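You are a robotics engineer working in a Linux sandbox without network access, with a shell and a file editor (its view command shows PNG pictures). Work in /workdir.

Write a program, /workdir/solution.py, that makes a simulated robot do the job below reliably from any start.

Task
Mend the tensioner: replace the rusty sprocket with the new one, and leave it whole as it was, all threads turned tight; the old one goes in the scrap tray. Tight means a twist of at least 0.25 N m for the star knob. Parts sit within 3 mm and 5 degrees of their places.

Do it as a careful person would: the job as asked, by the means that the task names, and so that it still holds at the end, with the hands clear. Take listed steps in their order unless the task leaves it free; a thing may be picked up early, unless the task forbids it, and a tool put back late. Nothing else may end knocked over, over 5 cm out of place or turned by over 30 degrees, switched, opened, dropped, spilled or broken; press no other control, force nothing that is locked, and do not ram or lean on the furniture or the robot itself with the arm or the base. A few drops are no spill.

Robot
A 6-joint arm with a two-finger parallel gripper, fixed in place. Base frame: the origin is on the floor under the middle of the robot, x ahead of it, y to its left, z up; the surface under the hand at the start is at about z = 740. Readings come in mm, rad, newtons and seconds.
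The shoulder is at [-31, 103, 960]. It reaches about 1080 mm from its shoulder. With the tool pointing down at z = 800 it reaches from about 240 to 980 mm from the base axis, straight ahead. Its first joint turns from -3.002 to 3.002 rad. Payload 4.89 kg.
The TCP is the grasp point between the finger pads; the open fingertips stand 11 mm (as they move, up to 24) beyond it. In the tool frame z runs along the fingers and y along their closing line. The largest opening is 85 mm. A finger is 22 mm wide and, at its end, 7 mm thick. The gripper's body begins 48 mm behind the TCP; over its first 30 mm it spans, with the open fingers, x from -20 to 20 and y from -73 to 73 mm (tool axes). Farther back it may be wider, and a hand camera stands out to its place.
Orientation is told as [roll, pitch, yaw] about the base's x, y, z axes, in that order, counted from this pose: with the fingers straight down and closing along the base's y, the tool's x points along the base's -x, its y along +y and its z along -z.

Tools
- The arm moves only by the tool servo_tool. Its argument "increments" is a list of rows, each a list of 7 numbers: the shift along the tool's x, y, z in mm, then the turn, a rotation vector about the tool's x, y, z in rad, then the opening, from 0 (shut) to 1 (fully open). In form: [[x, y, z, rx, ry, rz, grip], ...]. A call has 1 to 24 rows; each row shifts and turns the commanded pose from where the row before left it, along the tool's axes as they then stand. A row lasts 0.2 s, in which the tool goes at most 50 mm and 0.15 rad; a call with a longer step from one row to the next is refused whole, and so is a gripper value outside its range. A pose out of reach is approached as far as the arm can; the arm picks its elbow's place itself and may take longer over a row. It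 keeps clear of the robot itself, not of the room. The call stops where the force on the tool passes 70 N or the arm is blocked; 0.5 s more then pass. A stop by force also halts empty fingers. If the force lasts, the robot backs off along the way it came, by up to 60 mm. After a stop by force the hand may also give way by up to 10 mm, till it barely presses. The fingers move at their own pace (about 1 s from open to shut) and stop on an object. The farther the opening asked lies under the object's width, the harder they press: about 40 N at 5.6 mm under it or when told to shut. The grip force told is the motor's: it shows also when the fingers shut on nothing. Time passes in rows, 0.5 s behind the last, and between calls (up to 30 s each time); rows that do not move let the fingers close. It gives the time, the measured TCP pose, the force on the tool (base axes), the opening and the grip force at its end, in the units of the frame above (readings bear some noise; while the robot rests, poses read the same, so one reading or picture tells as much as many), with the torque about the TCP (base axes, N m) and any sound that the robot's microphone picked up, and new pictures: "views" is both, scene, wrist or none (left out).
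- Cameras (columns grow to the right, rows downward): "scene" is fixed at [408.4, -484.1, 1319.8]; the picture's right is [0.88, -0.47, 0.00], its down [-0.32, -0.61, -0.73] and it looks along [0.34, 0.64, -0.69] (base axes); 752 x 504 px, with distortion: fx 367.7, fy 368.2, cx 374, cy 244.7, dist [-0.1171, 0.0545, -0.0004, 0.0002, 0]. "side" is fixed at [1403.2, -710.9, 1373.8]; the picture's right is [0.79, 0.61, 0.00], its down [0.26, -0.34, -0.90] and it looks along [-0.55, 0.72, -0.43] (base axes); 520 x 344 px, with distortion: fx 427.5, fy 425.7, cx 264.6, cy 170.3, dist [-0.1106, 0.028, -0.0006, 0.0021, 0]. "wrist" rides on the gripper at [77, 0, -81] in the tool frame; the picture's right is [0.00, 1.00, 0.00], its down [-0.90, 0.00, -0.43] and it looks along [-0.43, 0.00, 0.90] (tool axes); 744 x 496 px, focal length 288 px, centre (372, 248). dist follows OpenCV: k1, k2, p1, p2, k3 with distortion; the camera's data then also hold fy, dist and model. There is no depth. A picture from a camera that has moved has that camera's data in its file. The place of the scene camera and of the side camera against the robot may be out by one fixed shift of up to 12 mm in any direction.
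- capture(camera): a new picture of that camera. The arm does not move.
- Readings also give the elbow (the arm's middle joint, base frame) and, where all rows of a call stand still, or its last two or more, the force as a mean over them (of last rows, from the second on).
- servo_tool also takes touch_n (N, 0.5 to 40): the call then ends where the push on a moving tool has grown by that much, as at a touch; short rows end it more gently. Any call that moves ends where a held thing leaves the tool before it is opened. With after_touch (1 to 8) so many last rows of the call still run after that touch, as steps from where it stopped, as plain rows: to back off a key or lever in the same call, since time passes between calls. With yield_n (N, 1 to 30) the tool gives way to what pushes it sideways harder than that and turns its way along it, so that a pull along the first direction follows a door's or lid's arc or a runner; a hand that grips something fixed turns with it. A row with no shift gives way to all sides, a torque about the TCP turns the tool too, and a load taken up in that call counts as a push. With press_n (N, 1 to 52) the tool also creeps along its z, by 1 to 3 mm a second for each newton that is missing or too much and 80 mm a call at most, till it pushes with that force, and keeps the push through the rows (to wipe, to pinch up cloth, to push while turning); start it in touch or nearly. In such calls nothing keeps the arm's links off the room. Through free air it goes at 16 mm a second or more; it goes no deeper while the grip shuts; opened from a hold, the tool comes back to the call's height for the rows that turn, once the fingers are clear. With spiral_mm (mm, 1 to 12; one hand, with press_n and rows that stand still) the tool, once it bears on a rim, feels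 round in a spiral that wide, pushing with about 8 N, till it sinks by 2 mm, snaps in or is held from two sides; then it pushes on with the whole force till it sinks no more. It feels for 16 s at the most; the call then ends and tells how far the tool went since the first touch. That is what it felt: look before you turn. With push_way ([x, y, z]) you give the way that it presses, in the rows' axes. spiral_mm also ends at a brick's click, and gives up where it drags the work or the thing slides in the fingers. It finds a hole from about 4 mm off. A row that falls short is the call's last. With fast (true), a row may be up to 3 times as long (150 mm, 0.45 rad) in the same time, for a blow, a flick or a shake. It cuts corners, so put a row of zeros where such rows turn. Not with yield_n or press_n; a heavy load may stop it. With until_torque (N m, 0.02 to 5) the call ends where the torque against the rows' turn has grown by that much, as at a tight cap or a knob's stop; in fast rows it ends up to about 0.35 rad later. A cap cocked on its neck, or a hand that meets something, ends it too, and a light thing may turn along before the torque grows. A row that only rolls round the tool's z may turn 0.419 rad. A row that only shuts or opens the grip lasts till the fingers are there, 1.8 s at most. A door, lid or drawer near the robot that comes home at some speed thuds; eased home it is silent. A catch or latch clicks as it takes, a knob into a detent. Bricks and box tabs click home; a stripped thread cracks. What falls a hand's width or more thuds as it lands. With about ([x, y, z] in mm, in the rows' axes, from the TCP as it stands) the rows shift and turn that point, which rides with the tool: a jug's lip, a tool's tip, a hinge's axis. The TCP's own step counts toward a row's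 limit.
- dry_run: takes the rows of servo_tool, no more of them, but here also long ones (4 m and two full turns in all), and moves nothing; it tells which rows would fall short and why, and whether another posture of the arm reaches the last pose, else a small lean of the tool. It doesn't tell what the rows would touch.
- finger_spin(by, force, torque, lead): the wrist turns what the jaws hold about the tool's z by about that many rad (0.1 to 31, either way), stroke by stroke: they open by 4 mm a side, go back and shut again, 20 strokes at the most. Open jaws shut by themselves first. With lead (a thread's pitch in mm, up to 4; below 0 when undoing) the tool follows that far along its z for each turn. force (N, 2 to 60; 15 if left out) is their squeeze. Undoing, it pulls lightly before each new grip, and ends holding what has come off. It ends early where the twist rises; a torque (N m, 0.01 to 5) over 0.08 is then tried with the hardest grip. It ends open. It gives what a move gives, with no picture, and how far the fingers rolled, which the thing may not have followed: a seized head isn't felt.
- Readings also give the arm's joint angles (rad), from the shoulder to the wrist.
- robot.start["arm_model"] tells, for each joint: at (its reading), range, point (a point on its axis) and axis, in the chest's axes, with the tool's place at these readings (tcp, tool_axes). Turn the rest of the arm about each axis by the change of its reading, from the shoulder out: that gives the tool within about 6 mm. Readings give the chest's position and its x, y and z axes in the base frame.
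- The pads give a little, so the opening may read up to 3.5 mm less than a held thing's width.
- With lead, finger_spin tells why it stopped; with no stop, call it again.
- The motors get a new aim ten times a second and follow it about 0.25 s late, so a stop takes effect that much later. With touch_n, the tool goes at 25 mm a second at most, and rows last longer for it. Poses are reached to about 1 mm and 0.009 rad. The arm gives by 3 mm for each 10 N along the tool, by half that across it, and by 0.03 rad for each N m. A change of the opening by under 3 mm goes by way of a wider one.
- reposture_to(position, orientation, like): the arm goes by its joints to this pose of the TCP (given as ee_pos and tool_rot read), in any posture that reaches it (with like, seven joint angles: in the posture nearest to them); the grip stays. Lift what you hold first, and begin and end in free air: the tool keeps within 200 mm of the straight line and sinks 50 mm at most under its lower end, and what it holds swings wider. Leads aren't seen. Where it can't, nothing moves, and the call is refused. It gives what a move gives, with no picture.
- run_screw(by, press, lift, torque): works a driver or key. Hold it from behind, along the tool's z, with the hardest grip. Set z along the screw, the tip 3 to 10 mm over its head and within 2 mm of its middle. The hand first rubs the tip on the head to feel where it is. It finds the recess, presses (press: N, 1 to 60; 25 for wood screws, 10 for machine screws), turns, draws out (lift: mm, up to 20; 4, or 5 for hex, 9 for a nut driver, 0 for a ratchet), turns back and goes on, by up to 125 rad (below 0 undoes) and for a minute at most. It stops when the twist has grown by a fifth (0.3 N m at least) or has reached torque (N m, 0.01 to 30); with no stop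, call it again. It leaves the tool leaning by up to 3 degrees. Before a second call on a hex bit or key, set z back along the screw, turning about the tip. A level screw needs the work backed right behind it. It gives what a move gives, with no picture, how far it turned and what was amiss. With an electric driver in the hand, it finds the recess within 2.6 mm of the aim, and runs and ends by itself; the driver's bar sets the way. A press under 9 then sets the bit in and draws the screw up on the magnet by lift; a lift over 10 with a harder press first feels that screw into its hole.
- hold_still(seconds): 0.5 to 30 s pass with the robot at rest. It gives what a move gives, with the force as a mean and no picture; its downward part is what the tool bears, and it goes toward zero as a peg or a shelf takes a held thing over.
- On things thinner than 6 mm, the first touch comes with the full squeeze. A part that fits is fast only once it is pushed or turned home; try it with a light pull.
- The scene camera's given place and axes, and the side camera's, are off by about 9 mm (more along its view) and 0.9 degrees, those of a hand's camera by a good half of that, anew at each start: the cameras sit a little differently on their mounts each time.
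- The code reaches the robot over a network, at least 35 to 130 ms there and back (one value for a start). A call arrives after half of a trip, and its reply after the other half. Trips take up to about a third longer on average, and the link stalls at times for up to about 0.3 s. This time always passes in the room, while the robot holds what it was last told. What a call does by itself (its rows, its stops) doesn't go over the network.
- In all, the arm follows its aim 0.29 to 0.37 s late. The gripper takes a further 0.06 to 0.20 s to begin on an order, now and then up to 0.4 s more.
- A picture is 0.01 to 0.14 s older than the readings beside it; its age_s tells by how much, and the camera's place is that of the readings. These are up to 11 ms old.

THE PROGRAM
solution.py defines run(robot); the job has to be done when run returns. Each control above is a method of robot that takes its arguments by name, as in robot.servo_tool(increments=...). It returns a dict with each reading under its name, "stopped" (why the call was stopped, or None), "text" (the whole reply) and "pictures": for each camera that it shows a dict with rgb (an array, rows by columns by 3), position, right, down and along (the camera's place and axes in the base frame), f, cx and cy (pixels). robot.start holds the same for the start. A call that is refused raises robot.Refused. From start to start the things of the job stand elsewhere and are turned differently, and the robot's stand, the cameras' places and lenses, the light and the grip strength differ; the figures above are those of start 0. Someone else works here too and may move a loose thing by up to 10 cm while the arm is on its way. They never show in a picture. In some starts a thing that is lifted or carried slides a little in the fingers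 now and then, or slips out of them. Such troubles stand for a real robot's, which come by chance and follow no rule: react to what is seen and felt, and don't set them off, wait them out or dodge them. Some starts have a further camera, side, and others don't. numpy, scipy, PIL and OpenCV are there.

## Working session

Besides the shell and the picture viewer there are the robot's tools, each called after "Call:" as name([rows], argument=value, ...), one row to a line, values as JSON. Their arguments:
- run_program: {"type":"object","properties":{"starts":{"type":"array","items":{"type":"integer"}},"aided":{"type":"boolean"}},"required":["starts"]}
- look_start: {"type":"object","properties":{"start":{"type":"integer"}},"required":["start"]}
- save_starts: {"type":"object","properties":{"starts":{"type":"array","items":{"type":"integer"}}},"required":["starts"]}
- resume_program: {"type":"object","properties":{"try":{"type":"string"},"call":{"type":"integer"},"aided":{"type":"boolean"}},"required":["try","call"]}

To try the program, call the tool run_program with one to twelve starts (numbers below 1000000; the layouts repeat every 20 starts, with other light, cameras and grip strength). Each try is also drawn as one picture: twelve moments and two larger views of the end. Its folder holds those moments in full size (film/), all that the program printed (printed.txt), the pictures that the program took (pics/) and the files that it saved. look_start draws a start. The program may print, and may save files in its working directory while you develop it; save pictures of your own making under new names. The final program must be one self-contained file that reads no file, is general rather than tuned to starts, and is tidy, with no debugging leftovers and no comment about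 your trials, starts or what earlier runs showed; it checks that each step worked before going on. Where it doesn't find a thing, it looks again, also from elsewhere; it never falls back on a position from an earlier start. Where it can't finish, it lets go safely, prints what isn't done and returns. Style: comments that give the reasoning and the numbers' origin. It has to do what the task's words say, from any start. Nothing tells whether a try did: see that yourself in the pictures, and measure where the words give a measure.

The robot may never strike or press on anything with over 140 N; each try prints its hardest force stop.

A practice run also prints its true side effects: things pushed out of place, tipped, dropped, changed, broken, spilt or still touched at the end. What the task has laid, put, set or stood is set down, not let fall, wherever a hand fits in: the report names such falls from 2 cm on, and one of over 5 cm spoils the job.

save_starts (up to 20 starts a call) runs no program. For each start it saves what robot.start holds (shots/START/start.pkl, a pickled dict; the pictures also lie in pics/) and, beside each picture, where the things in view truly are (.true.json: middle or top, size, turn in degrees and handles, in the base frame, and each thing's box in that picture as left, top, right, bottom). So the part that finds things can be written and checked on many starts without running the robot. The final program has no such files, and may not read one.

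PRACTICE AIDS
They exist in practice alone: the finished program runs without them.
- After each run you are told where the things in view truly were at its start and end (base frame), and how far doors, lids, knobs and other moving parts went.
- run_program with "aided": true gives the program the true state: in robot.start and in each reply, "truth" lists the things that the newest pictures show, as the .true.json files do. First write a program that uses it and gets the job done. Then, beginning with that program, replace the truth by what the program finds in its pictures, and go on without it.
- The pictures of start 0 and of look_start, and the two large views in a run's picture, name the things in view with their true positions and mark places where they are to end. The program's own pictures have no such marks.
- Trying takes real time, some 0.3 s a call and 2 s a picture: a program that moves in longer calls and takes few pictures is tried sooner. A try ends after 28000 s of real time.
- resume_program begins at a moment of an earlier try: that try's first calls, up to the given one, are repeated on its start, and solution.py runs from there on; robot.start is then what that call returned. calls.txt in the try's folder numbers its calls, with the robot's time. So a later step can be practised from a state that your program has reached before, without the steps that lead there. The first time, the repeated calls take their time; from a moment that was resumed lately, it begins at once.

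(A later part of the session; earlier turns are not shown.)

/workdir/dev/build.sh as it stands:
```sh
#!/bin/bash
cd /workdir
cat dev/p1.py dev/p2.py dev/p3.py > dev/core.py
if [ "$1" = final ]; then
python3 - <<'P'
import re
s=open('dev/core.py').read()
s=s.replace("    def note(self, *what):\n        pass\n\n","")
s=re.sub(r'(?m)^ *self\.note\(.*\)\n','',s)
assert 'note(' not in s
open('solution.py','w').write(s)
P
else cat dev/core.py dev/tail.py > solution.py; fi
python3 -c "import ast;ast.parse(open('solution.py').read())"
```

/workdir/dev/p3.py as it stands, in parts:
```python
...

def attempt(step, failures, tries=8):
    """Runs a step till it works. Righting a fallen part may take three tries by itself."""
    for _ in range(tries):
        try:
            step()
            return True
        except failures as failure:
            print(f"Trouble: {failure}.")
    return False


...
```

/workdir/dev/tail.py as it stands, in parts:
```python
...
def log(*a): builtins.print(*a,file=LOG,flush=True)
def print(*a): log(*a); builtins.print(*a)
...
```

```bash
cd /workdir && grep -h "frame err" runs/028_start*/log.txt; grep -n -E "Trouble|NOTE (fallen|grip|seated|grasp|on axle|pull)|left the|leaves|SPOTS" runs/028_start88/log.txt | cut -c1-250
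```

```text
NOTE frame err u,v,z,deg [ 0.1  -0.17] 0.03 -0.14 mount [ 78.3   -1.88 -95.5 ]
NOTE frame err u,v,z,deg [0.05 0.09] 0.23 -0.05 mount [ 80.27   4.08 -84.21]
NOTE frame err u,v,z,deg [-0.    0.02] 0.04 0.11 mount [ 74.94   6.31 -79.49]
NOTE frame err u,v,z,deg [ 0.04 -0.01] -0.41 -0.23 mount [ 75.34   3.78 -75.9 ]
NOTE frame err u,v,z,deg [ 0.13 -0.05] -0.18 0.33 mount [ 76.24  -0.77 -83.57]
NOTE frame err u,v,z,deg [-0.15 -0.01] -0.3 -0.36 mount [ 82.16  -2.67 -88.49]
NOTE frame err u,v,z,deg [-0.3   0.14] -0.11 0.34 mount [ 69.28  -1.88 -67.37]
NOTE frame err u,v,z,deg [-0.13  0.01] -0.52 -0.01 mount [ 70.61   0.47 -73.83]
NOTE frame err u,v,z,deg [-0.25  0.02] -0.47 0.09 mount [ 79.15  -6.39 -87.07]
NOTE frame err u,v,z,deg [0.04 0.05] -0.0 0.06 mount [ 73.4    1.58 -72.81]
NOTE frame err u,v,z,deg [-0.09  0.05] -0.66 0.19 mount [ 78.76   4.88 -86.37]
NOTE frame err u,v,z,deg [ 0.16 -0.23] -0.73 -0.06 mount [ 75.     1.6  -88.07]
52:SPOTS star knob [array([  -3., -104.]), array([ 82., -88.]), array([ -94., -104.])]
56:NOTE on axle star knob [-0.04 -0.36 -0.06] 0.7216494845360825
61:NOTE on axle star knob [ 0.01 -0.17 -0.23] 0.7373737373737373
78:NOTE on axle star knob [ 0.1  -0.27  3.18] 0.8725490196078431
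95:NOTE on axle star knob [ 0.03 -0.18  6.79] 0.8415841584158416
105:NOTE grasp star knob [1.14 0.21 0.64] 0.7605633802816901
107:#76 298.0 put_aside>set_down>bring_over>carry [652.6, 19.1, 867.7] [0.0, -0.003, 0.485] F [0.3, -0.1, 0.4] Mz 0.01 w 0.2 26.1 stopped in row 18: the held thing left the tool 
109:Trouble: the star knob has left the fingers.
113:SPOTS star knob [array([  -3., -104.]), array([ -94., -104.]), array([  48., -167.])]
229:SPOTS chain guard [array([  -3., -116.]), array([ -94., -115.]), array([  82., -133.])]
232:NOTE fallen star knob 1 1.0 [113.32 -26.41   8.33] 17
233:NOTE fallen star knob 1 1.0 [113.95 -28.53  19.36] 178
234:NOTE fallen star knob 1 1.0 [113.61 -26.46   8.82] 17
235:NOTE fallen star knob 1 1.0 [113.95 -28.55  19.52] 178
236:NOTE fallen star knob 1 1.0 [113.61 -26.47   8.82] 17
237:NOTE fallen star knob 1 1.0 [114.45 -26.57   8.85] 16
238:NOTE fallen star knob 1 1.0 [113.95 -28.56  19.49] 178
239:NOTE fallen star knob 1 1.0 [113.95 -28.55  19.45] 178
240:NOTE fallen star knob 1 0.99 [113.39 -26.55   8.77] 16
247:NOTE fallen star knob 3 0.78 [113.85 -27.29  14.05] 179
248:NOTE fallen star knob 3 0.78 [113.85 -27.28  14.05] 179
249:NOTE grip Grip(point=array([782.68, -14.46, 769.19]), yaw=np.float64(0.7853981633974483), width=19.0, lean=-0.48, lean_after=1.22) 15.9982152447059
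259:#156 441.4 put_aside>get>rescue>carry [774.9, -21.9, 837.5] [-0.002, -0.482, 0.787] F [0.7, 0.1, 0.5] Mz -0.03 w 0.0 24.8 stopped in row 14: the held thing left the tool 
261:Trouble: the star knob has left the fingers.
265:SPOTS star knob [array([  -3., -104.]), array([  88., -105.]), array([ -94., -104.])]
366:SPOTS chain guard [array([  -3., -116.]), array([ -94., -115.]), array([  82., -133.])]
369:NOTE fallen star knob 1 1.0 [113.57 -26.37   8.07] 17
370:NOTE fallen star knob 1 1.0 [113.39 -26.45   7.75] 16
371:NOTE fallen star knob 1 1.0 [114.01 -28.53  19.04] 178
372:NOTE fallen star knob 1 1.0 [113.48 -26.41   8.  ] 16
373:NOTE fallen star knob 1 1.0 [114.   -28.57  19.19] 178
374:NOTE fallen star knob 1 1.0 [114.64 -26.49   7.9 ] 16
375:NOTE fallen star knob 1 1.0 [113.41 -26.33   7.53] 17
376:NOTE fallen star knob 1 1.0 [114.   -28.56  19.19] 178
377:NOTE fallen star knob 1 1.0 [114.   -28.56  19.13] 178
384:NOTE fallen star knob 3 0.77 [114.05 -27.83  14.07] 179
385:NOTE fallen star knob 3 0.77 [114.04 -27.79  14.04] 179
386:NOTE grip Grip(point=array([782.43, -14.89, 769.2 ]), yaw=np.float64(0.7853981633974483), width=19.0, lean=-0.48, lean_after=1.22) 15.9982152447059
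394:#226 575.8 put_aside>get>rescue>carry [773.8, -22.0, 820.0] [0.0, -0.484, 0.789] F [-0.3, -0.4, 0.1] Mz -0.01 w 0.1 24.0 stopped in row 10: the held thing left the tool 
396:Trouble: the star knob has left the fingers.
400:SPOTS star knob [array([  -3., -104.]), array([ 82., -99.]), array([ -88., -110.])]
503:SPOTS chain guard [array([   3., -110.]), array([ -82., -115.]), array([  87., -116.])]
506:NOTE fallen star knob 1 1.0 [137.26 -27.38   8.12] 16
507:NOTE fallen star knob 1 1.0 [136.16 -27.36   8.21] 16
508:NOTE fallen star knob 1 1.0 [136.63 -29.37  18.91] 178
509:NOTE fallen star knob 1 1.0 [137.27 -27.4    8.22] 15
510:NOTE fallen star knob 1 1.0 [136.63 -29.38  18.96] 178
511:NOTE fallen star knob 1 1.0 [137.32 -27.52   8.15] 15
512:NOTE fallen star knob 1 1.0 [137.29 -27.43   8.23] 15
513:NOTE fallen star knob 1 1.0 [136.42 -27.27   8.41] 16
514:NOTE fallen star knob 1 1.0 [136.2  -27.34   8.22] 16
515:NOTE fallen star knob 1 1.0 [136.64 -29.38  19.02] 178
516:NOTE fallen star knob 1 1.0 [137.35 -27.6    8.31] 15
517:NOTE fallen star knob 1 1.0 [136.63 -29.36  18.89] 178
518:NOTE fallen star knob 1 0.73 [46.2  -2.77 50.98] 65
519:NOTE fallen star knob 1 0.71 [34.16  1.24 25.82] 66
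526:NOTE fallen star knob 3 0.8 [136.36 -28.5   14.04] 178
527:NOTE fallen star knob 3 0.79 [136.36 -28.51  14.05] 178
528:NOTE grip Grip(point=array([797.74, -31.13, 769.18]), yaw=np.float64(0.7853981633974483), width=19.0, lean=-0.48, lean_after=1.22) 15.9982152447059
545:Trouble: the star knob cannot be gripped where it is seen.
548:SPOTS star knob [array([  20., -105.]), array([110., -49.]), array([ 104., -133.])]
678:SPOTS chain guard [array([  59., -110.]), array([ 144., -105.]), array([-184., -103.])]
681:NOTE fallen star knob 1 0.97 [ -55.28 -113.8    17.37] 55
682:NOTE fallen star knob 1 0.97 [ -55.35 -113.75   17.07] 54
683:NOTE fallen star knob 1 0.97 [ -55.29 -113.87   17.77] 55
684:NOTE fallen star knob 1 0.97 [ -55.29 -113.73   17.22] 54
685:NOTE fallen star knob 1 0.97 [ -55.3  -113.78   17.37] 54
686:NOTE fallen star knob 1 0.97 [ -55.3  -113.82   17.63] 54
687:NOTE fallen star knob 1 0.96 [ -55.34 -113.83   17.4 ] 54
688:NOTE fallen star knob 1 0.82 [-95.24 -29.51  85.64] 100
689:NOTE fallen star knob 1 0.76 [ -63.67 -112.41   15.43] 58
690:NOTE fallen star knob 1 0.75 [ -63.67 -112.62   16.31] 58
691:NOTE fallen star knob 1 0.75 [ -63.67 -112.5    15.88] 58
692:NOTE fallen star knob 1 0.75 [ -63.67 -112.47   15.7 ] 58
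693:NOTE fallen star knob 1 0.75 [ -63.71 -113.19   18.27] 59
694:NOTE fallen star knob 1 0.74 [ -63.68 -112.52   16.04] 58
695:NOTE fallen star knob 1 0.73 [ -64.04 -113.47   19.13] 57
702:NOTE fallen star knob 3 0.86 [ -55.53 -113.05   14.96] 53
703:NOTE fallen star knob 3 0.85 [ -55.53 -113.07   14.96] 53
704:NOTE fallen star knob 3 0.84 [ -55.55 -113.08   14.97] 53
705:NOTE fallen star knob 3 0.84 [ -55.52 -113.03   14.97] 53
706:NOTE fallen star knob 3 0.84 [ -55.59 -113.13   14.95] 52
707:NOTE grip Grip(point=array([598.77,  46.72, 758.28]), yaw=np.float64(-0.710077933359378), width=40, lean=0.0, lean_after=np.float64(0.9193912627825556)) 15.241022132978031
726:Trouble: the star knob cannot be gripped where it is seen.
729:SPOTS star knob [array([ -60., -104.]), array([110., -49.]), array([ 104., -133.])]
760:SPOTS chain guard [array([  71., -111.]), array([ 155., -117.]), array([-190.,  -98.])]
764:NOTE on axle chain guard [ 0.15 -0.01  0.21] 0.94
784:SPOTS spacer collar [array([-144.,  -87.]), array([ -37., -172.]), array([-122., -166.])]
874:NOTE seated new sprocket [ 0.02 -0.23 -0.21]
908:NOTE seated spacer collar [ 0.17 -0.48  0.2 ]
930:#544 1213.3 mount>insert>bring_over>carry [692.6, -43.0, 836.9] [0.002, 0.002, -0.775] F [-0.3, 0.8, -0.5] Mz -0.03 w 0.0 16.7 stopped in row 15: the held thing left the tool 
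932:Trouble: the chain guard has left the fingers.
954:NOTE grasp chain guard [-0.21 -0.04 -0.29] 0.9504950495049505
963:NOTE seated chain guard [-0.09 -0.09 -0.11]
969:NOTE on axle chain guard [-0.36  0.06  0.03] 0.9411764705882353
989:NOTE grasp star knob [ 0.15 -0.07 -0.28] 0.855072463768116
996:NOTE grasp star knob [-0.3  -0.    0.29] 0.7971014492753623
997:NOTE seated star knob [-0.14 -0.27  0.59]
1004:NOTE on axle star knob [ 0.04 -0.2   4.4 ] 0.8627450980392157
1017:NOTE on axle star knob [ 0.11 -0.44 -0.05] 0.8118811881188119
1029:NOTE on axle star knob [ 0.22 -0.37 -0.26] 0.8163265306122449
1043:NOTE on axle star knob [ 0.22 -0.53 -0.3 ] 0.8712871287128713
1057:NOTE on axle star knob [-0.03 -0.28 -0.43] 0.8415841584158416
1062:NOTE on axle chain guard [-0.11  0.14 -0.09] 0.8627450980392157
```

```bash
cd /workdir && cat > dev/marg.py <<'P'
import glob,sys,collections,numpy as np,re
D=collections.defaultdict(list)
for d in sorted(sum((glob.glob(f'runs/{p}_start*') for p in sys.argv[1:]),[])):
    s=d.split('start')[1]
    lines=open(d+'/log.txt').read().split('\n')
    grp=[]
    def flush():
        global grp
        by=collections.defaultdict(list)
        for g in grp: by[(g[1],g[2])].append(g)
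        for k,gs in by.items():
            b=max(gs,key=lambda g:float(g[7]))
            D['best '+k[0]+' '+'>'.join(k[1].split('>')[-1:])].append((float(b[7]),s))
            if float(b[7])>0.6 and len(b)>8:
                for i,x in enumerate(b[8:]): D[f'colour{i} '+k[0]].append((float(x),s))
        grp=[]
    for l in lines:
        w=l.split()
        if l.startswith('REF'): grp.append(w)
        elif l.startswith('#'): flush()
        elif l.startswith('FACE'): D['face '+w[1].split('>')[-1]].append((float(w[3])-float(w[2]),s))
        elif l.startswith('SUP'): D['sup '+w[1]+' '+w[2]].append((float(w[3]),s))
        elif l.startswith('NOTE on axle') or l.startswith('NOTE grasp'): D[' '.join(w[1:4+(w[1]=='on')])].append((float(w[-1]),s))
        elif l.startswith('NOTE probe'): D[' '.join(w[1:4])].append((float(w[-1]),s))
for k in sorted(D):
    v=sorted(D[k]); x=np.array([a for a,_ in v])
    print(f'{k:38s} n={len(v):3d} med {np.median(x):.2f} max {x.max():.2f} low',' '.join(f'{a:.2f}({s})' for a,s in v[:7]))
P
python3 dev/marg.py 028
```

```text
best chain_guard find                  n= 25 med 0.96 max 0.99 low 0.93(85) 0.95(89) 0.96(77) 0.96(83) 0.96(83) 0.96(84) 0.96(85)
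best chain_guard pick_up               n= 13 med 0.92 max 0.98 low 0.79(86) 0.84(91) 0.88(84) 0.89(83) 0.91(93) 0.92(85) 0.92(88)
best chain_guard stays_put             n= 13 med 0.84 max 0.99 low 0.75(77) 0.79(84) 0.80(90) 0.80(91) 0.81(85) 0.82(88) 0.84(83)
best new_sprocket find                 n= 28 med 1.00 max 1.00 low 0.30(85) 0.33(77) 0.39(89) 0.51(87) 0.88(86) 0.95(91) 0.98(85)
best new_sprocket pick_up              n= 12 med 0.98 max 1.00 low 0.78(86) 0.80(85) 0.85(91) 0.91(77) 0.97(89) 0.98(83) 0.98(90)
best new_sprocket stays_put            n= 12 med 1.00 max 1.00 low 0.99(77) 0.99(86) 0.99(89) 1.00(83) 1.00(84) 1.00(85) 1.00(87)
best rusty_sprocket scrapped           n= 24 med 1.00 max 1.00 low 0.98(85) 1.00(77) 1.00(77) 1.00(83) 1.00(83) 1.00(84) 1.00(84)
best scrap_tray find                   n= 73 med 1.00 max 1.00 low 0.04(77) 0.52(88) 0.54(85) 0.68(83) 0.68(89) 0.72(84) 0.73(86)
best scrap_tray scrap                  n= 12 med 0.71 max 0.78 low 0.52(89) 0.55(88) 0.58(83) 0.69(84) 0.71(91) 0.71(93) 0.72(86)
best spacer_collar find                n= 25 med 1.00 max 1.00 low 0.97(87) 0.98(86) 0.98(87) 0.99(84) 0.99(93) 1.00(77) 1.00(77)
best spacer_collar pick_up             n= 13 med 0.98 max 1.00 low 0.94(92) 0.97(84) 0.97(87) 0.97(90) 0.98(84) 0.98(88) 0.98(89)
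best star_knob find                    n= 93 med 0.64 max 1.00 low 0.00(88) 0.00(88) 0.00(88) 0.00(88) 0.19(88) 0.21(88) 0.25(88)
best star_knob measure                 n= 12 med 0.92 max 0.97 low 0.73(77) 0.84(83) 0.89(86) 0.91(89) 0.92(84) 0.92(87) 0.92(90)
best star_knob pick_up                 n= 30 med 0.40 max 0.90 low 0.10(93) 0.22(88) 0.23(88) 0.25(88) 0.26(88) 0.28(88) 0.29(88)
best star_knob stays_put               n=  7 med 0.71 max 0.97 low 0.00(88) 0.57(88) 0.68(88) 0.71(88) 0.72(88) 0.74(88) 0.97(93)
colour0 new_sprocket                   n= 48 med 0.99 max 1.01 low 0.92(89) 0.92(89) 0.93(77) 0.93(89) 0.96(85) 0.96(85) 0.97(85)
colour0 rusty_sprocket                 n= 24 med 1.60 max 1.64 low 1.51(88) 1.53(83) 1.54(88) 1.56(83) 1.56(87) 1.57(91) 1.57(91)
colour0 star_knob                      n= 77 med 0.71 max 0.91 low 0.47(88) 0.57(88) 0.61(88) 0.61(88) 0.61(88) 0.62(88) 0.62(88)
colour1 new_sprocket                   n= 48 med 0.94 max 0.99 low 0.80(77) 0.82(89) 0.82(89) 0.86(85) 0.86(89) 0.87(85) 0.87(85)
colour1 rusty_sprocket                 n= 24 med 2.11 max 2.23 low 1.88(88) 1.90(83) 1.90(88) 1.93(83) 1.99(87) 2.00(87) 2.01(85)
face find                              n= 25 med 0.67 max 0.79 low 0.61(83) 0.62(85) 0.62(87) 0.63(83) 0.63(86) 0.64(85) 0.64(87)
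face find_tensioner                    n= 12 med 0.38 max 0.58 low 0.29(83) 0.32(85) 0.32(92) 0.32(93) 0.33(86) 0.37(87) 0.38(91)
face pick_up                           n= 13 med 0.92 max 0.98 low 0.87(83) 0.89(88) 0.90(86) 0.90(89) 0.91(92) 0.91(93) 0.92(90)
grasp chain guard                      n= 13 med 0.95 max 0.98 low 0.90(85) 0.93(86) 0.93(91) 0.94(89) 0.95(77) 0.95(88) 0.95(93)
grasp star knob                        n= 26 med 0.89 max 0.97 low 0.75(89) 0.76(88) 0.80(88) 0.82(85) 0.83(85) 0.84(87) 0.85(91)
on axle chain guard                    n= 36 med 0.92 max 0.97 low 0.80(77) 0.83(85) 0.84(86) 0.84(91) 0.86(90) 0.86(93) 0.86(88)
on axle star knob                      n=120 med 0.85 max 0.95 low 0.71(89) 0.72(88) 0.74(84) 0.74(89) 0.74(84) 0.74(88) 0.74(89)
probe new sprocket                     n= 12 med -0.35 max 0.14 low -0.72(83) -0.72(77) -0.69(91) -0.48(88) -0.43(84) -0.39(87) -0.31(86)
probe rusty sprocket                   n= 12 med -0.35 max 0.34 low -0.72(83) -0.62(77) -0.59(91) -0.53(84) -0.41(86) -0.38(88) -0.32(90)
probe spacer collar                    n= 24 med -0.54 max -0.06 low -0.92(83) -0.92(83) -0.89(91) -0.89(91) -0.84(84) -0.82(77) -0.78(88)
sup find_tensioner guard               n= 12 med 0.84 max 0.90 low 0.73(85) 0.78(88) 0.78(91) 0.81(77) 0.83(89) 0.84(93) 0.85(83)
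sup measure guard                      n= 72 med 0.89 max 0.98 low 0.74(85) 0.74(86) 0.75(91) 0.76(77) 0.77(90) 0.77(93) 0.78(84)
sup measure knob                       n= 72 med 0.90 max 1.00 low 0.71(88) 0.74(77) 0.75(84) 0.77(83) 0.77(85) 0.77(91) 0.78(86)
```

```bash
cd /workdir && sed -i 's/def attempt(step, failures, tries=8):/def attempt(step, failures, tries=12):/' dev/p3.py && dev/build.sh && cat dev/x3.py >> solution.py; df -h /workdir | tail -1; du -sh runs
```

```text
/dev/vda        252G   12G   70G  15% /
11G	runs
```

Call:
run_program(starts=[94,95,96,97,98,99,100,101,102,103,104,105])

```text
start 94: the program ran to its end; ended at 856 s after 305 calls; force stops 0; side effects: none; picture: runs/029_start94/film.png
truly, at the start (base frame, mm): new sprocket middle [606.0, 25.0, 750.0], turned -166.0 degrees; chain guard middle [633.0, 173.0, 793.0], turned -45.0 degrees; star knob middle [651.0, 156.0, 814.0], turned -45.0 degrees; rusty sprocket middle [651.0, 155.0, 776.0], turned -45.0 degrees; scrap top [856.0, -7.0, 744.0], turned -45.0 degrees
truly, at the end (base frame, mm): new sprocket middle [650.0, 156.0, 776.0], turned -166.0 degrees; chain guard middle [633.0, 173.0, 793.0], turned -45.0 degrees; star knob middle [651.0, 156.0, 814.0], turned 108.0 degrees; rusty sprocket middle [856.0, -7.0, 754.0], turned -45.0 degrees; scrap top [856.0, -7.0, 744.0], turned -45.0 degrees; scrap tray middle [856.0, -7.0, 755.0], turned -45.0 degrees; leaflet middle [719.0, 395.0, 873.0], turned -51.0 degrees
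The new sprocket is on, the knob took 0.56 N m, and the rusty sprocket is in the tray.

start 95: the program ran to its end; ended at 916 s after 308 calls; force stops 0; side effects: none; picture: runs/029_start95/film.png
truly, at the start (base frame, mm): new sprocket middle [561.0, -42.0, 750.0], turned -176.0 degrees; chain guard middle [668.0, 138.0, 793.0], turned -45.0 degrees; star knob middle [686.0, 120.0, 814.0], turned -45.0 degrees; rusty sprocket middle [686.0, 120.0, 776.0], turned -45.0 degrees; scrap top [786.0, -2.0, 744.0], turned 10.0 degrees
truly, at the end (base frame, mm): new sprocket middle [685.0, 120.0, 776.0], turned -174.0 degrees; chain guard middle [668.0, 138.0, 793.0], turned -45.0 degrees; star knob middle [686.0, 120.0, 814.0], turned 106.0 degrees; rusty sprocket middle [785.0, -2.0, 754.0], turned -45.0 degrees; scrap top [786.0, -2.0, 744.0], turned 10.0 degrees; scrap tray middle [786.0, -2.0, 755.0], turned 10.0 degrees; leaflet middle [868.0, 325.0, 873.0], turned -40.0 degrees
The new sprocket is on, the knob took 0.45 N m, and the rusty sprocket is in the tray.

start 96: the program ran to its end; ended at 869 s after 327 calls; force stops 0; side effects: none; picture: runs/029_start96/film.png
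truly, at the start (base frame, mm): new sprocket middle [689.0, 7.0, 750.0], turned -59.0 degrees; chain guard middle [597.0, 138.0, 793.0], turned -45.0 degrees; star knob middle [615.0, 120.0, 814.0], turned -45.0 degrees; rusty sprocket middle [615.0, 120.0, 776.0], turned -45.0 degrees; scrap top [820.0, -42.0, 744.0], turned -45.0 degrees
truly, at the end (base frame, mm): new sprocket middle [615.0, 120.0, 776.0], turned -59.0 degrees; chain guard middle [597.0, 137.0, 793.0], turned -45.0 degrees; star knob middle [615.0, 120.0, 814.0], turned -17.0 degrees; rusty sprocket middle [820.0, -42.0, 754.0], turned -45.0 degrees; scrap top [820.0, -42.0, 744.0], turned -45.0 degrees; scrap tray middle [820.0, -42.0, 755.0], turned -45.0 degrees; leaflet middle [824.0, 308.0, 873.0], turned -36.0 degrees
The new sprocket is on, the knob took 0.49 N m, and the rusty sprocket is in the tray.

start 97: the program ran to its end; ended at 896 s after 310 calls; force stops 0; side effects: none; picture: runs/029_start97/film.png
truly, at the start (base frame, mm): new sprocket middle [510.0, -373.0, 750.0], turned -113.0 degrees; chain guard middle [670.0, -325.0, 793.0], turned -90.0 degrees; star knob middle [670.0, -350.0, 814.0], turned -90.0 degrees; rusty sprocket middle [670.0, -350.0, 776.0], turned -90.0 degrees; scrap top [595.0, -540.0, 744.0], turned -130.0 degrees; scrap tray middle [595.0, -540.0, 755.0], turned -130.0 degrees
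truly, at the end (base frame, mm): new sprocket middle [670.0, -350.0, 776.0], turned -113.0 degrees; chain guard middle [670.0, -325.0, 793.0], turned -90.0 degrees; star knob middle [670.0, -350.0, 814.0], turned -56.0 degrees; rusty sprocket middle [595.0, -540.0, 754.0], turned -90.0 degrees; scrap top [595.0, -540.0, 744.0], turned -130.0 degrees; scrap tray middle [595.0, -540.0, 755.0], turned -130.0 degrees; leaflet middle [981.0, -405.0, 873.0], turned -89.0 degrees
The new sprocket is on, the knob took 0.43 N m, and the rusty sprocket is in the tray.

start 98: the program ran to its end; ended at 853 s after 299 calls; force stops 0; side effects: none; picture: runs/029_start98/film.png
truly, at the start (base frame, mm): new sprocket middle [616.0, 31.0, 750.0], turned 164.0 degrees; chain guard middle [633.0, 173.0, 793.0], turned -45.0 degrees; star knob middle [651.0, 156.0, 814.0], turned -45.0 degrees; rusty sprocket middle [651.0, 155.0, 776.0], turned -45.0 degrees; scrap top [856.0, -7.0, 744.0], turned -45.0 degrees
truly, at the end (base frame, mm): new sprocket middle [650.0, 156.0, 776.0], turned 164.0 degrees; chain guard middle [633.0, 174.0, 793.0], turned -45.0 degrees; star knob middle [651.0, 156.0, 814.0], turned -134.0 degrees; rusty sprocket middle [855.0, -7.0, 754.0], turned -45.0 degrees; scrap top [856.0, -7.0, 744.0], turned -45.0 degrees; scrap tray middle [856.0, -7.0, 755.0], turned -45.0 degrees; leaflet middle [787.0, 395.0, 873.0], turned -46.0 degrees
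The new sprocket is on, the knob took 0.52 N m, and the rusty sprocket is in the tray.

start 99: the program ran to its end; ended at 834 s after 298 calls; force stops 0; side effects: none; picture: runs/029_start99/film.png
truly, at the start (base frame, mm): new sprocket middle [648.0, 157.0, 750.0], turned -109.0 degrees; chain guard middle [562.0, 244.0, 793.0], turned -45.0 degrees; star knob middle [580.0, 226.0, 814.0], turned -45.0 degrees; rusty sprocket middle [580.0, 226.0, 776.0], turned -45.0 degrees; scrap top [785.0, 64.0, 744.0], turned -45.0 degrees; scrap tray middle [785.0, 64.0, 755.0], turned -45.0 degrees; leaflet middle [821.0, 389.0, 873.0], turned -47.0 degrees
truly, at the end (base frame, mm): new sprocket middle [580.0, 226.0, 776.0], turned -109.0 degrees; chain guard middle [562.0, 244.0, 793.0], turned -45.0 degrees; star knob middle [580.0, 226.0, 814.0], turned -13.0 degrees; rusty sprocket middle [784.0, 64.0, 754.0], turned -45.0 degrees; scrap top [785.0, 64.0, 744.0], turned -45.0 degrees; scrap tray middle [785.0, 64.0, 755.0], turned -45.0 degrees; leaflet middle [821.0, 389.0, 873.0], turned -47.0 degrees
The new sprocket is on, the knob took 0.45 N m, and the rusty sprocket is in the tray.

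start 100: the program ran to its end; ended at 834 s after 307 calls; force stops 0; side effects: none; picture: runs/029_start100/film.png
truly, at the start (base frame, mm): new sprocket middle [813.0, 111.0, 750.0], turned 40.0 degrees; chain guard middle [704.0, 173.0, 793.0], turned -45.0 degrees; star knob middle [721.0, 156.0, 814.0], turned -45.0 degrees; rusty sprocket middle [722.0, 155.0, 776.0], turned -45.0 degrees; scrap top [926.0, -7.0, 744.0], turned -45.0 degrees; scrap tray middle [926.0, -7.0, 755.0], turned -45.0 degrees
truly, at the end (base frame, mm): new sprocket middle [722.0, 156.0, 776.0], turned 39.0 degrees; chain guard middle [703.0, 173.0, 793.0], turned -45.0 degrees; star knob middle [721.0, 156.0, 814.0], turned -12.0 degrees; rusty sprocket middle [927.0, -6.0, 754.0], turned -45.0 degrees; scrap top [926.0, -7.0, 744.0], turned -45.0 degrees; scrap tray middle [926.0, -7.0, 755.0], turned -45.0 degrees
The new sprocket is on, the knob took 0.50 N m, and the rusty sprocket is in the tray.

start 101: the program ran to its end; ended at 831 s after 299 calls; force stops 0; side effects: none; picture: runs/029_start101/film.png
truly, at the start (base frame, mm): new sprocket middle [703.0, -89.0, 750.0], turned -21.0 degrees; chain guard middle [597.0, 138.0, 793.0], turned -45.0 degrees; star knob middle [615.0, 120.0, 814.0], turned -45.0 degrees; rusty sprocket middle [615.0, 120.0, 776.0], turned -45.0 degrees; scrap top [783.0, 33.0, 744.0], turned 150.0 degrees; scrap tray middle [783.0, 33.0, 755.0], turned 150.0 degrees
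truly, at the end (base frame, mm): new sprocket middle [616.0, 120.0, 776.0], turned -21.0 degrees; chain guard middle [598.0, 138.0, 793.0], turned -45.0 degrees; star knob middle [615.0, 120.0, 814.0], turned -14.0 degrees; rusty sprocket middle [785.0, 33.0, 754.0], turned -45.0 degrees; scrap top [783.0, 33.0, 744.0], turned 150.0 degrees; scrap tray middle [783.0, 33.0, 755.0], turned 150.0 degrees; leaflet middle [854.0, 318.0, 873.0], turned -34.0 degrees
The new sprocket is on, the knob took 0.49 N m, and the rusty sprocket is in the tray.

start 102: the program ran to its end; ended at 915 s after 345 calls; force stops 0; side effects: none; picture: runs/029_start102/film.png
truly, at the start (base frame, mm): new sprocket middle [806.0, 184.0, 750.0], turned -29.0 degrees; chain guard middle [668.0, 209.0, 793.0], turned -45.0 degrees; star knob middle [686.0, 191.0, 814.0], turned -45.0 degrees; rusty sprocket middle [686.0, 191.0, 776.0], turned -45.0 degrees; scrap top [728.0, 38.0, 744.0], turned 30.0 degrees; scrap tray middle [728.0, 38.0, 755.0], turned 30.0 degrees
truly, at the end (base frame, mm): new sprocket middle [686.0, 191.0, 776.0], turned -31.0 degrees; chain guard middle [668.0, 209.0, 793.0], turned -46.0 degrees; star knob middle [686.0, 191.0, 814.0], turned -13.0 degrees; rusty sprocket middle [728.0, 38.0, 754.0], turned -45.0 degrees; scrap top [728.0, 38.0, 744.0], turned 30.0 degrees; scrap tray middle [728.0, 38.0, 755.0], turned 30.0 degrees; leaflet middle [986.0, 370.0, 873.0], turned -53.0 degrees
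Trouble: the new sprocket has left the fingers.
Trouble: the chain guard has left the fingers.
The new sprocket is on, the knob took 0.49 N m, and the rusty sprocket is in the tray.

start 103: the program ran to its end; ended at 879 s after 323 calls; force stops 0; side effects: none; picture: runs/029_start103/film.png
truly, at the start (base frame, mm): new sprocket middle [387.0, 562.0, 750.0], turned 120.0 degrees; chain guard middle [275.0, 570.0, 793.0], turned 0.0 degrees; star knob middle [300.0, 570.0, 814.0], turned 0.0 degrees; rusty sprocket middle [301.0, 570.0, 776.0], turned 0.0 degrees; scrap top [509.0, 575.0, 744.0], turned -174.0 degrees; scrap tray middle [509.0, 575.0, 755.0], turned -174.0 degrees
truly, at the end (base frame, mm): new sprocket middle [300.0, 570.0, 776.0], turned 180.0 degrees; chain guard middle [276.0, 570.0, 793.0], turned 0.0 degrees; star knob middle [300.0, 570.0, 814.0], turned 147.0 degrees; rusty sprocket middle [509.0, 575.0, 754.0], turned 0.0 degrees; scrap top [509.0, 575.0, 744.0], turned -174.0 degrees; scrap tray middle [509.0, 575.0, 755.0], turned -174.0 degrees; leaflet middle [290.0, 776.0, 873.0], turned 0.0 degrees
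The new sprocket is on, the knob took 0.50 N m, and the rusty sprocket is in the tray.

start 104: the program ran to its end; ended at 827 s after 295 calls; force stops 0; side effects: none; picture: runs/029_start104/film.png
truly, at the start (base frame, mm): new sprocket middle [780.0, 135.0, 750.0], turned 89.0 degrees; chain guard middle [633.0, 173.0, 793.0], turned -45.0 degrees; star knob middle [651.0, 156.0, 814.0], turned -45.0 degrees; rusty sprocket middle [651.0, 155.0, 776.0], turned -45.0 degrees; scrap top [856.0, -7.0, 744.0], turned -45.0 degrees
truly, at the end (base frame, mm): new sprocket middle [651.0, 156.0, 776.0], turned 90.0 degrees; chain guard middle [632.0, 173.0, 793.0], turned -45.0 degrees; star knob middle [651.0, 156.0, 814.0], turned -12.0 degrees; rusty sprocket middle [856.0, -7.0, 754.0], turned -45.0 degrees; scrap top [856.0, -7.0, 744.0], turned -45.0 degrees; scrap tray middle [856.0, -7.0, 755.0], turned -45.0 degrees; leaflet middle [811.0, 354.0, 873.0], turned -49.0 degrees
The new sprocket is on, the knob took 0.48 N m, and the rusty sprocket is in the tray.

start 105: the program ran to its end; ended at 946 s after 328 calls; force stops 0; side effects: none; picture: runs/029_start105/film.png
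truly, at the start (base frame, mm): new sprocket middle [472.0, -499.0, 750.0], turned 94.0 degrees; chain guard middle [570.0, -425.0, 793.0], turned -90.0 degrees; star knob middle [570.0, -450.0, 814.0], turned -90.0 degrees; rusty sprocket middle [570.0, -450.0, 776.0], turned -90.0 degrees; scrap top [651.0, -623.0, 744.0], turned -7.0 degrees
truly, at the end (base frame, mm): new sprocket middle [570.0, -450.0, 776.0], turned 93.0 degrees; chain guard middle [571.0, -425.0, 793.0], turned -90.0 degrees; star knob middle [570.0, -450.0, 814.0], turned 4.0 degrees; rusty sprocket middle [649.0, -623.0, 754.0], turned -90.0 degrees; scrap top [651.0, -623.0, 744.0], turned -7.0 degrees; scrap tray middle [651.0, -623.0, 755.0], turned -7.0 degrees; leaflet middle [899.0, -386.0, 873.0], turned -83.0 degrees
The new sprocket is on, the knob took 0.53 N m, and the rusty sprocket is in the tray.
```

```bash
cd /workdir && python3 dev/marg.py 029 | cut -c1-150; grep -h "frame err" runs/029_start*/log.txt | cut -c28-
```

```text
best chain_guard find                  n= 25 med 0.96 max 0.97 low 0.91(95) 0.93(103) 0.93(98) 0.95(102) 0.96(100) 0.96(101) 0.96(102)
best chain_guard pick_up               n= 13 med 0.96 max 0.98 low 0.78(104) 0.82(95) 0.86(103) 0.87(97) 0.90(99) 0.95(105) 0.96(101)
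best chain_guard stays_put             n= 13 med 0.80 max 0.96 low 0.76(104) 0.79(102) 0.79(95) 0.79(98) 0.80(103) 0.80(94) 0.80(97)
best new_sprocket find                 n= 31 med 1.00 max 1.00 low 0.31(95) 0.33(97) 0.35(105) 0.37(98) 0.39(94) 0.58(101) 0.93(104)
best new_sprocket pick_up              n= 13 med 0.98 max 1.00 low 0.81(103) 0.82(104) 0.84(95) 0.97(100) 0.97(98) 0.97(99) 0.98(105)
best new_sprocket stays_put            n= 13 med 1.00 max 1.00 low 0.95(104) 0.97(95) 1.00(100) 1.00(101) 1.00(102) 1.00(102) 1.00(103)
best rusty_sprocket scrapped           n= 24 med 1.00 max 1.00 low 1.00(100) 1.00(100) 1.00(101) 1.00(101) 1.00(102) 1.00(102) 1.00(103)
best scrap_tray find                   n= 74 med 1.00 max 1.00 low 0.02(102) 0.02(97) 0.55(105) 0.56(104) 0.66(94) 0.67(96) 0.70(100)
best scrap_tray scrap                  n= 12 med 0.55 max 0.81 low 0.49(96) 0.51(99) 0.52(100) 0.53(105) 0.53(94) 0.54(102) 0.57(101)
best spacer_collar find                n= 24 med 1.00 max 1.00 low 0.98(98) 0.99(100) 0.99(102) 0.99(105) 0.99(105) 0.99(94) 0.99(99)
best spacer_collar pick_up             n= 12 med 0.98 max 1.00 low 0.93(100) 0.95(101) 0.95(105) 0.98(104) 0.98(96) 0.98(98) 0.99(102)
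best star_knob find                    n= 25 med 0.98 max 1.00 low 0.96(103) 0.96(95) 0.96(97) 0.97(101) 0.97(102) 0.97(102) 0.97(103)
best star_knob measure                 n= 12 med 0.94 max 0.95 low 0.84(103) 0.85(98) 0.89(95) 0.89(99) 0.91(94) 0.94(101) 0.94(104)
best star_knob pick_up                 n= 12 med 0.84 max 0.91 low 0.82(100) 0.82(95) 0.82(99) 0.83(103) 0.84(101) 0.84(97) 0.85(104)
best star_knob stays_put               n=  1 med 0.92 max 0.92 low 0.92(97)
colour0 new_sprocket                   n= 51 med 0.99 max 1.01 low 0.94(100) 0.95(95) 0.95(98) 0.95(98) 0.95(98) 0.97(96) 0.98(100)
colour0 rusty_sprocket                 n= 24 med 1.59 max 1.65 low 1.55(105) 1.55(95) 1.56(100) 1.56(104) 1.56(105) 1.57(100) 1.57(102)
colour0 star_knob                      n= 50 med 0.76 max 0.91 low 0.68(105) 0.68(96) 0.68(99) 0.69(100) 0.69(101) 0.69(102) 0.69(104)
colour1 new_sprocket                   n= 51 med 0.94 max 0.99 low 0.85(100) 0.85(98) 0.86(98) 0.86(98) 0.88(95) 0.88(96) 0.90(105)
colour1 rusty_sprocket                 n= 24 med 2.04 max 2.29 low 1.98(102) 1.98(95) 2.00(100) 2.00(105) 2.00(97) 2.00(99) 2.01(104)
face find                              n= 25 med 0.72 max 1.00 low 0.65(95) 0.67(103) 0.67(95) 0.68(104) 0.68(104) 0.68(99) 0.69(103)
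face find_tensioner                    n= 12 med 0.39 max 0.57 low 0.32(99) 0.33(101) 0.33(96) 0.34(105) 0.38(103) 0.38(94) 0.39(95)
face pick_up                           n= 13 med 0.93 max 0.99 low 0.81(102) 0.88(103) 0.90(100) 0.90(102) 0.90(94) 0.91(95) 0.93(104)
grasp chain guard                      n= 16 med 0.96 max 0.97 low 0.93(104) 0.95(100) 0.95(105) 0.95(96) 0.95(95) 0.95(97) 0.95(99)
grasp star knob                        n= 27 med 0.86 max 1.00 low 0.76(103) 0.77(104) 0.77(98) 0.79(102) 0.80(102) 0.81(97) 0.82(99)
on axle chain guard                    n= 37 med 0.93 max 0.97 low 0.00(102) 0.84(97) 0.86(100) 0.86(103) 0.86(104) 0.87(95) 0.87(102)
on axle star knob                      n=113 med 0.84 max 0.95 low 0.69(99) 0.73(99) 0.74(99) 0.76(104) 0.76(100) 0.76(98) 0.76(97)
probe new sprocket                     n= 12 med -0.33 max 0.19 low -0.74(104) -0.72(105) -0.72(95) -0.59(99) -0.55(97) -0.36(96) -0.30(103)
probe rusty sprocket                   n= 12 med -0.38 max -0.01 low -0.69(99) -0.62(95) -0.52(105) -0.46(96) -0.44(104) -0.40(100) -0.35(97)
probe spacer collar                    n= 24 med -0.62 max -0.01 low -1.03(105) -1.02(95) -0.92(95) -0.89(99) -0.83(105) -0.76(96) -0.76(96)
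sup find_tensioner guard               n= 12 med 0.82 max 0.89 low 0.77(100) 0.77(95) 0.80(102) 0.80(105) 0.82(104) 0.82(94) 0.82(97)
sup measure guard                      n= 72 med 0.89 max 0.97 low 0.77(103) 0.77(104) 0.77(105) 0.77(95) 0.77(98) 0.78(96) 0.78(97)
sup measure knob                       n= 72 med 0.88 max 1.00 low 0.75(104) 0.76(103) 0.78(105) 0.78(94) 0.78(95) 0.80(100) 0.80(101)
0.19 -0.01] -0.19 0.07 mount [ 73.59  -2.95 -78.87]
0.12  0.05] -0.24 0.25 mount [ 78.16  -2.39 -82.09]
0.16  0.13] -0.36 -0.03 mount [ 76.69   0.37 -72.57]
.05 0.07] -0.29 0.17 mount [ 79.36  -5.28 -80.34]
.01 0.04] -0.05 -0.29 mount [ 76.13  -1.58 -77.13]
0.01 -0.11] 0.03 -0.07 mount [ 70.03   6.26 -69.95]
0.07  0.11] -0.68 0.12 mount [ 77.99  -1.55 -84.32]
.01 0.01] 0.23 -0.02 mount [ 79.22   1.16 -85.38]
0.19 -0.01] -0.13 0.09 mount [ 78.3    1.08 -84.28]
.02 0.02] -0.04 -0.12 mount [ 75.34   0.01 -80.25]
0.04  0.03] -0.34 0.06 mount [ 77.91   0.62 -81.37]
0.01 -0.01] 0.1 0.08 mount [ 74.3    1.13 -80.78]
```

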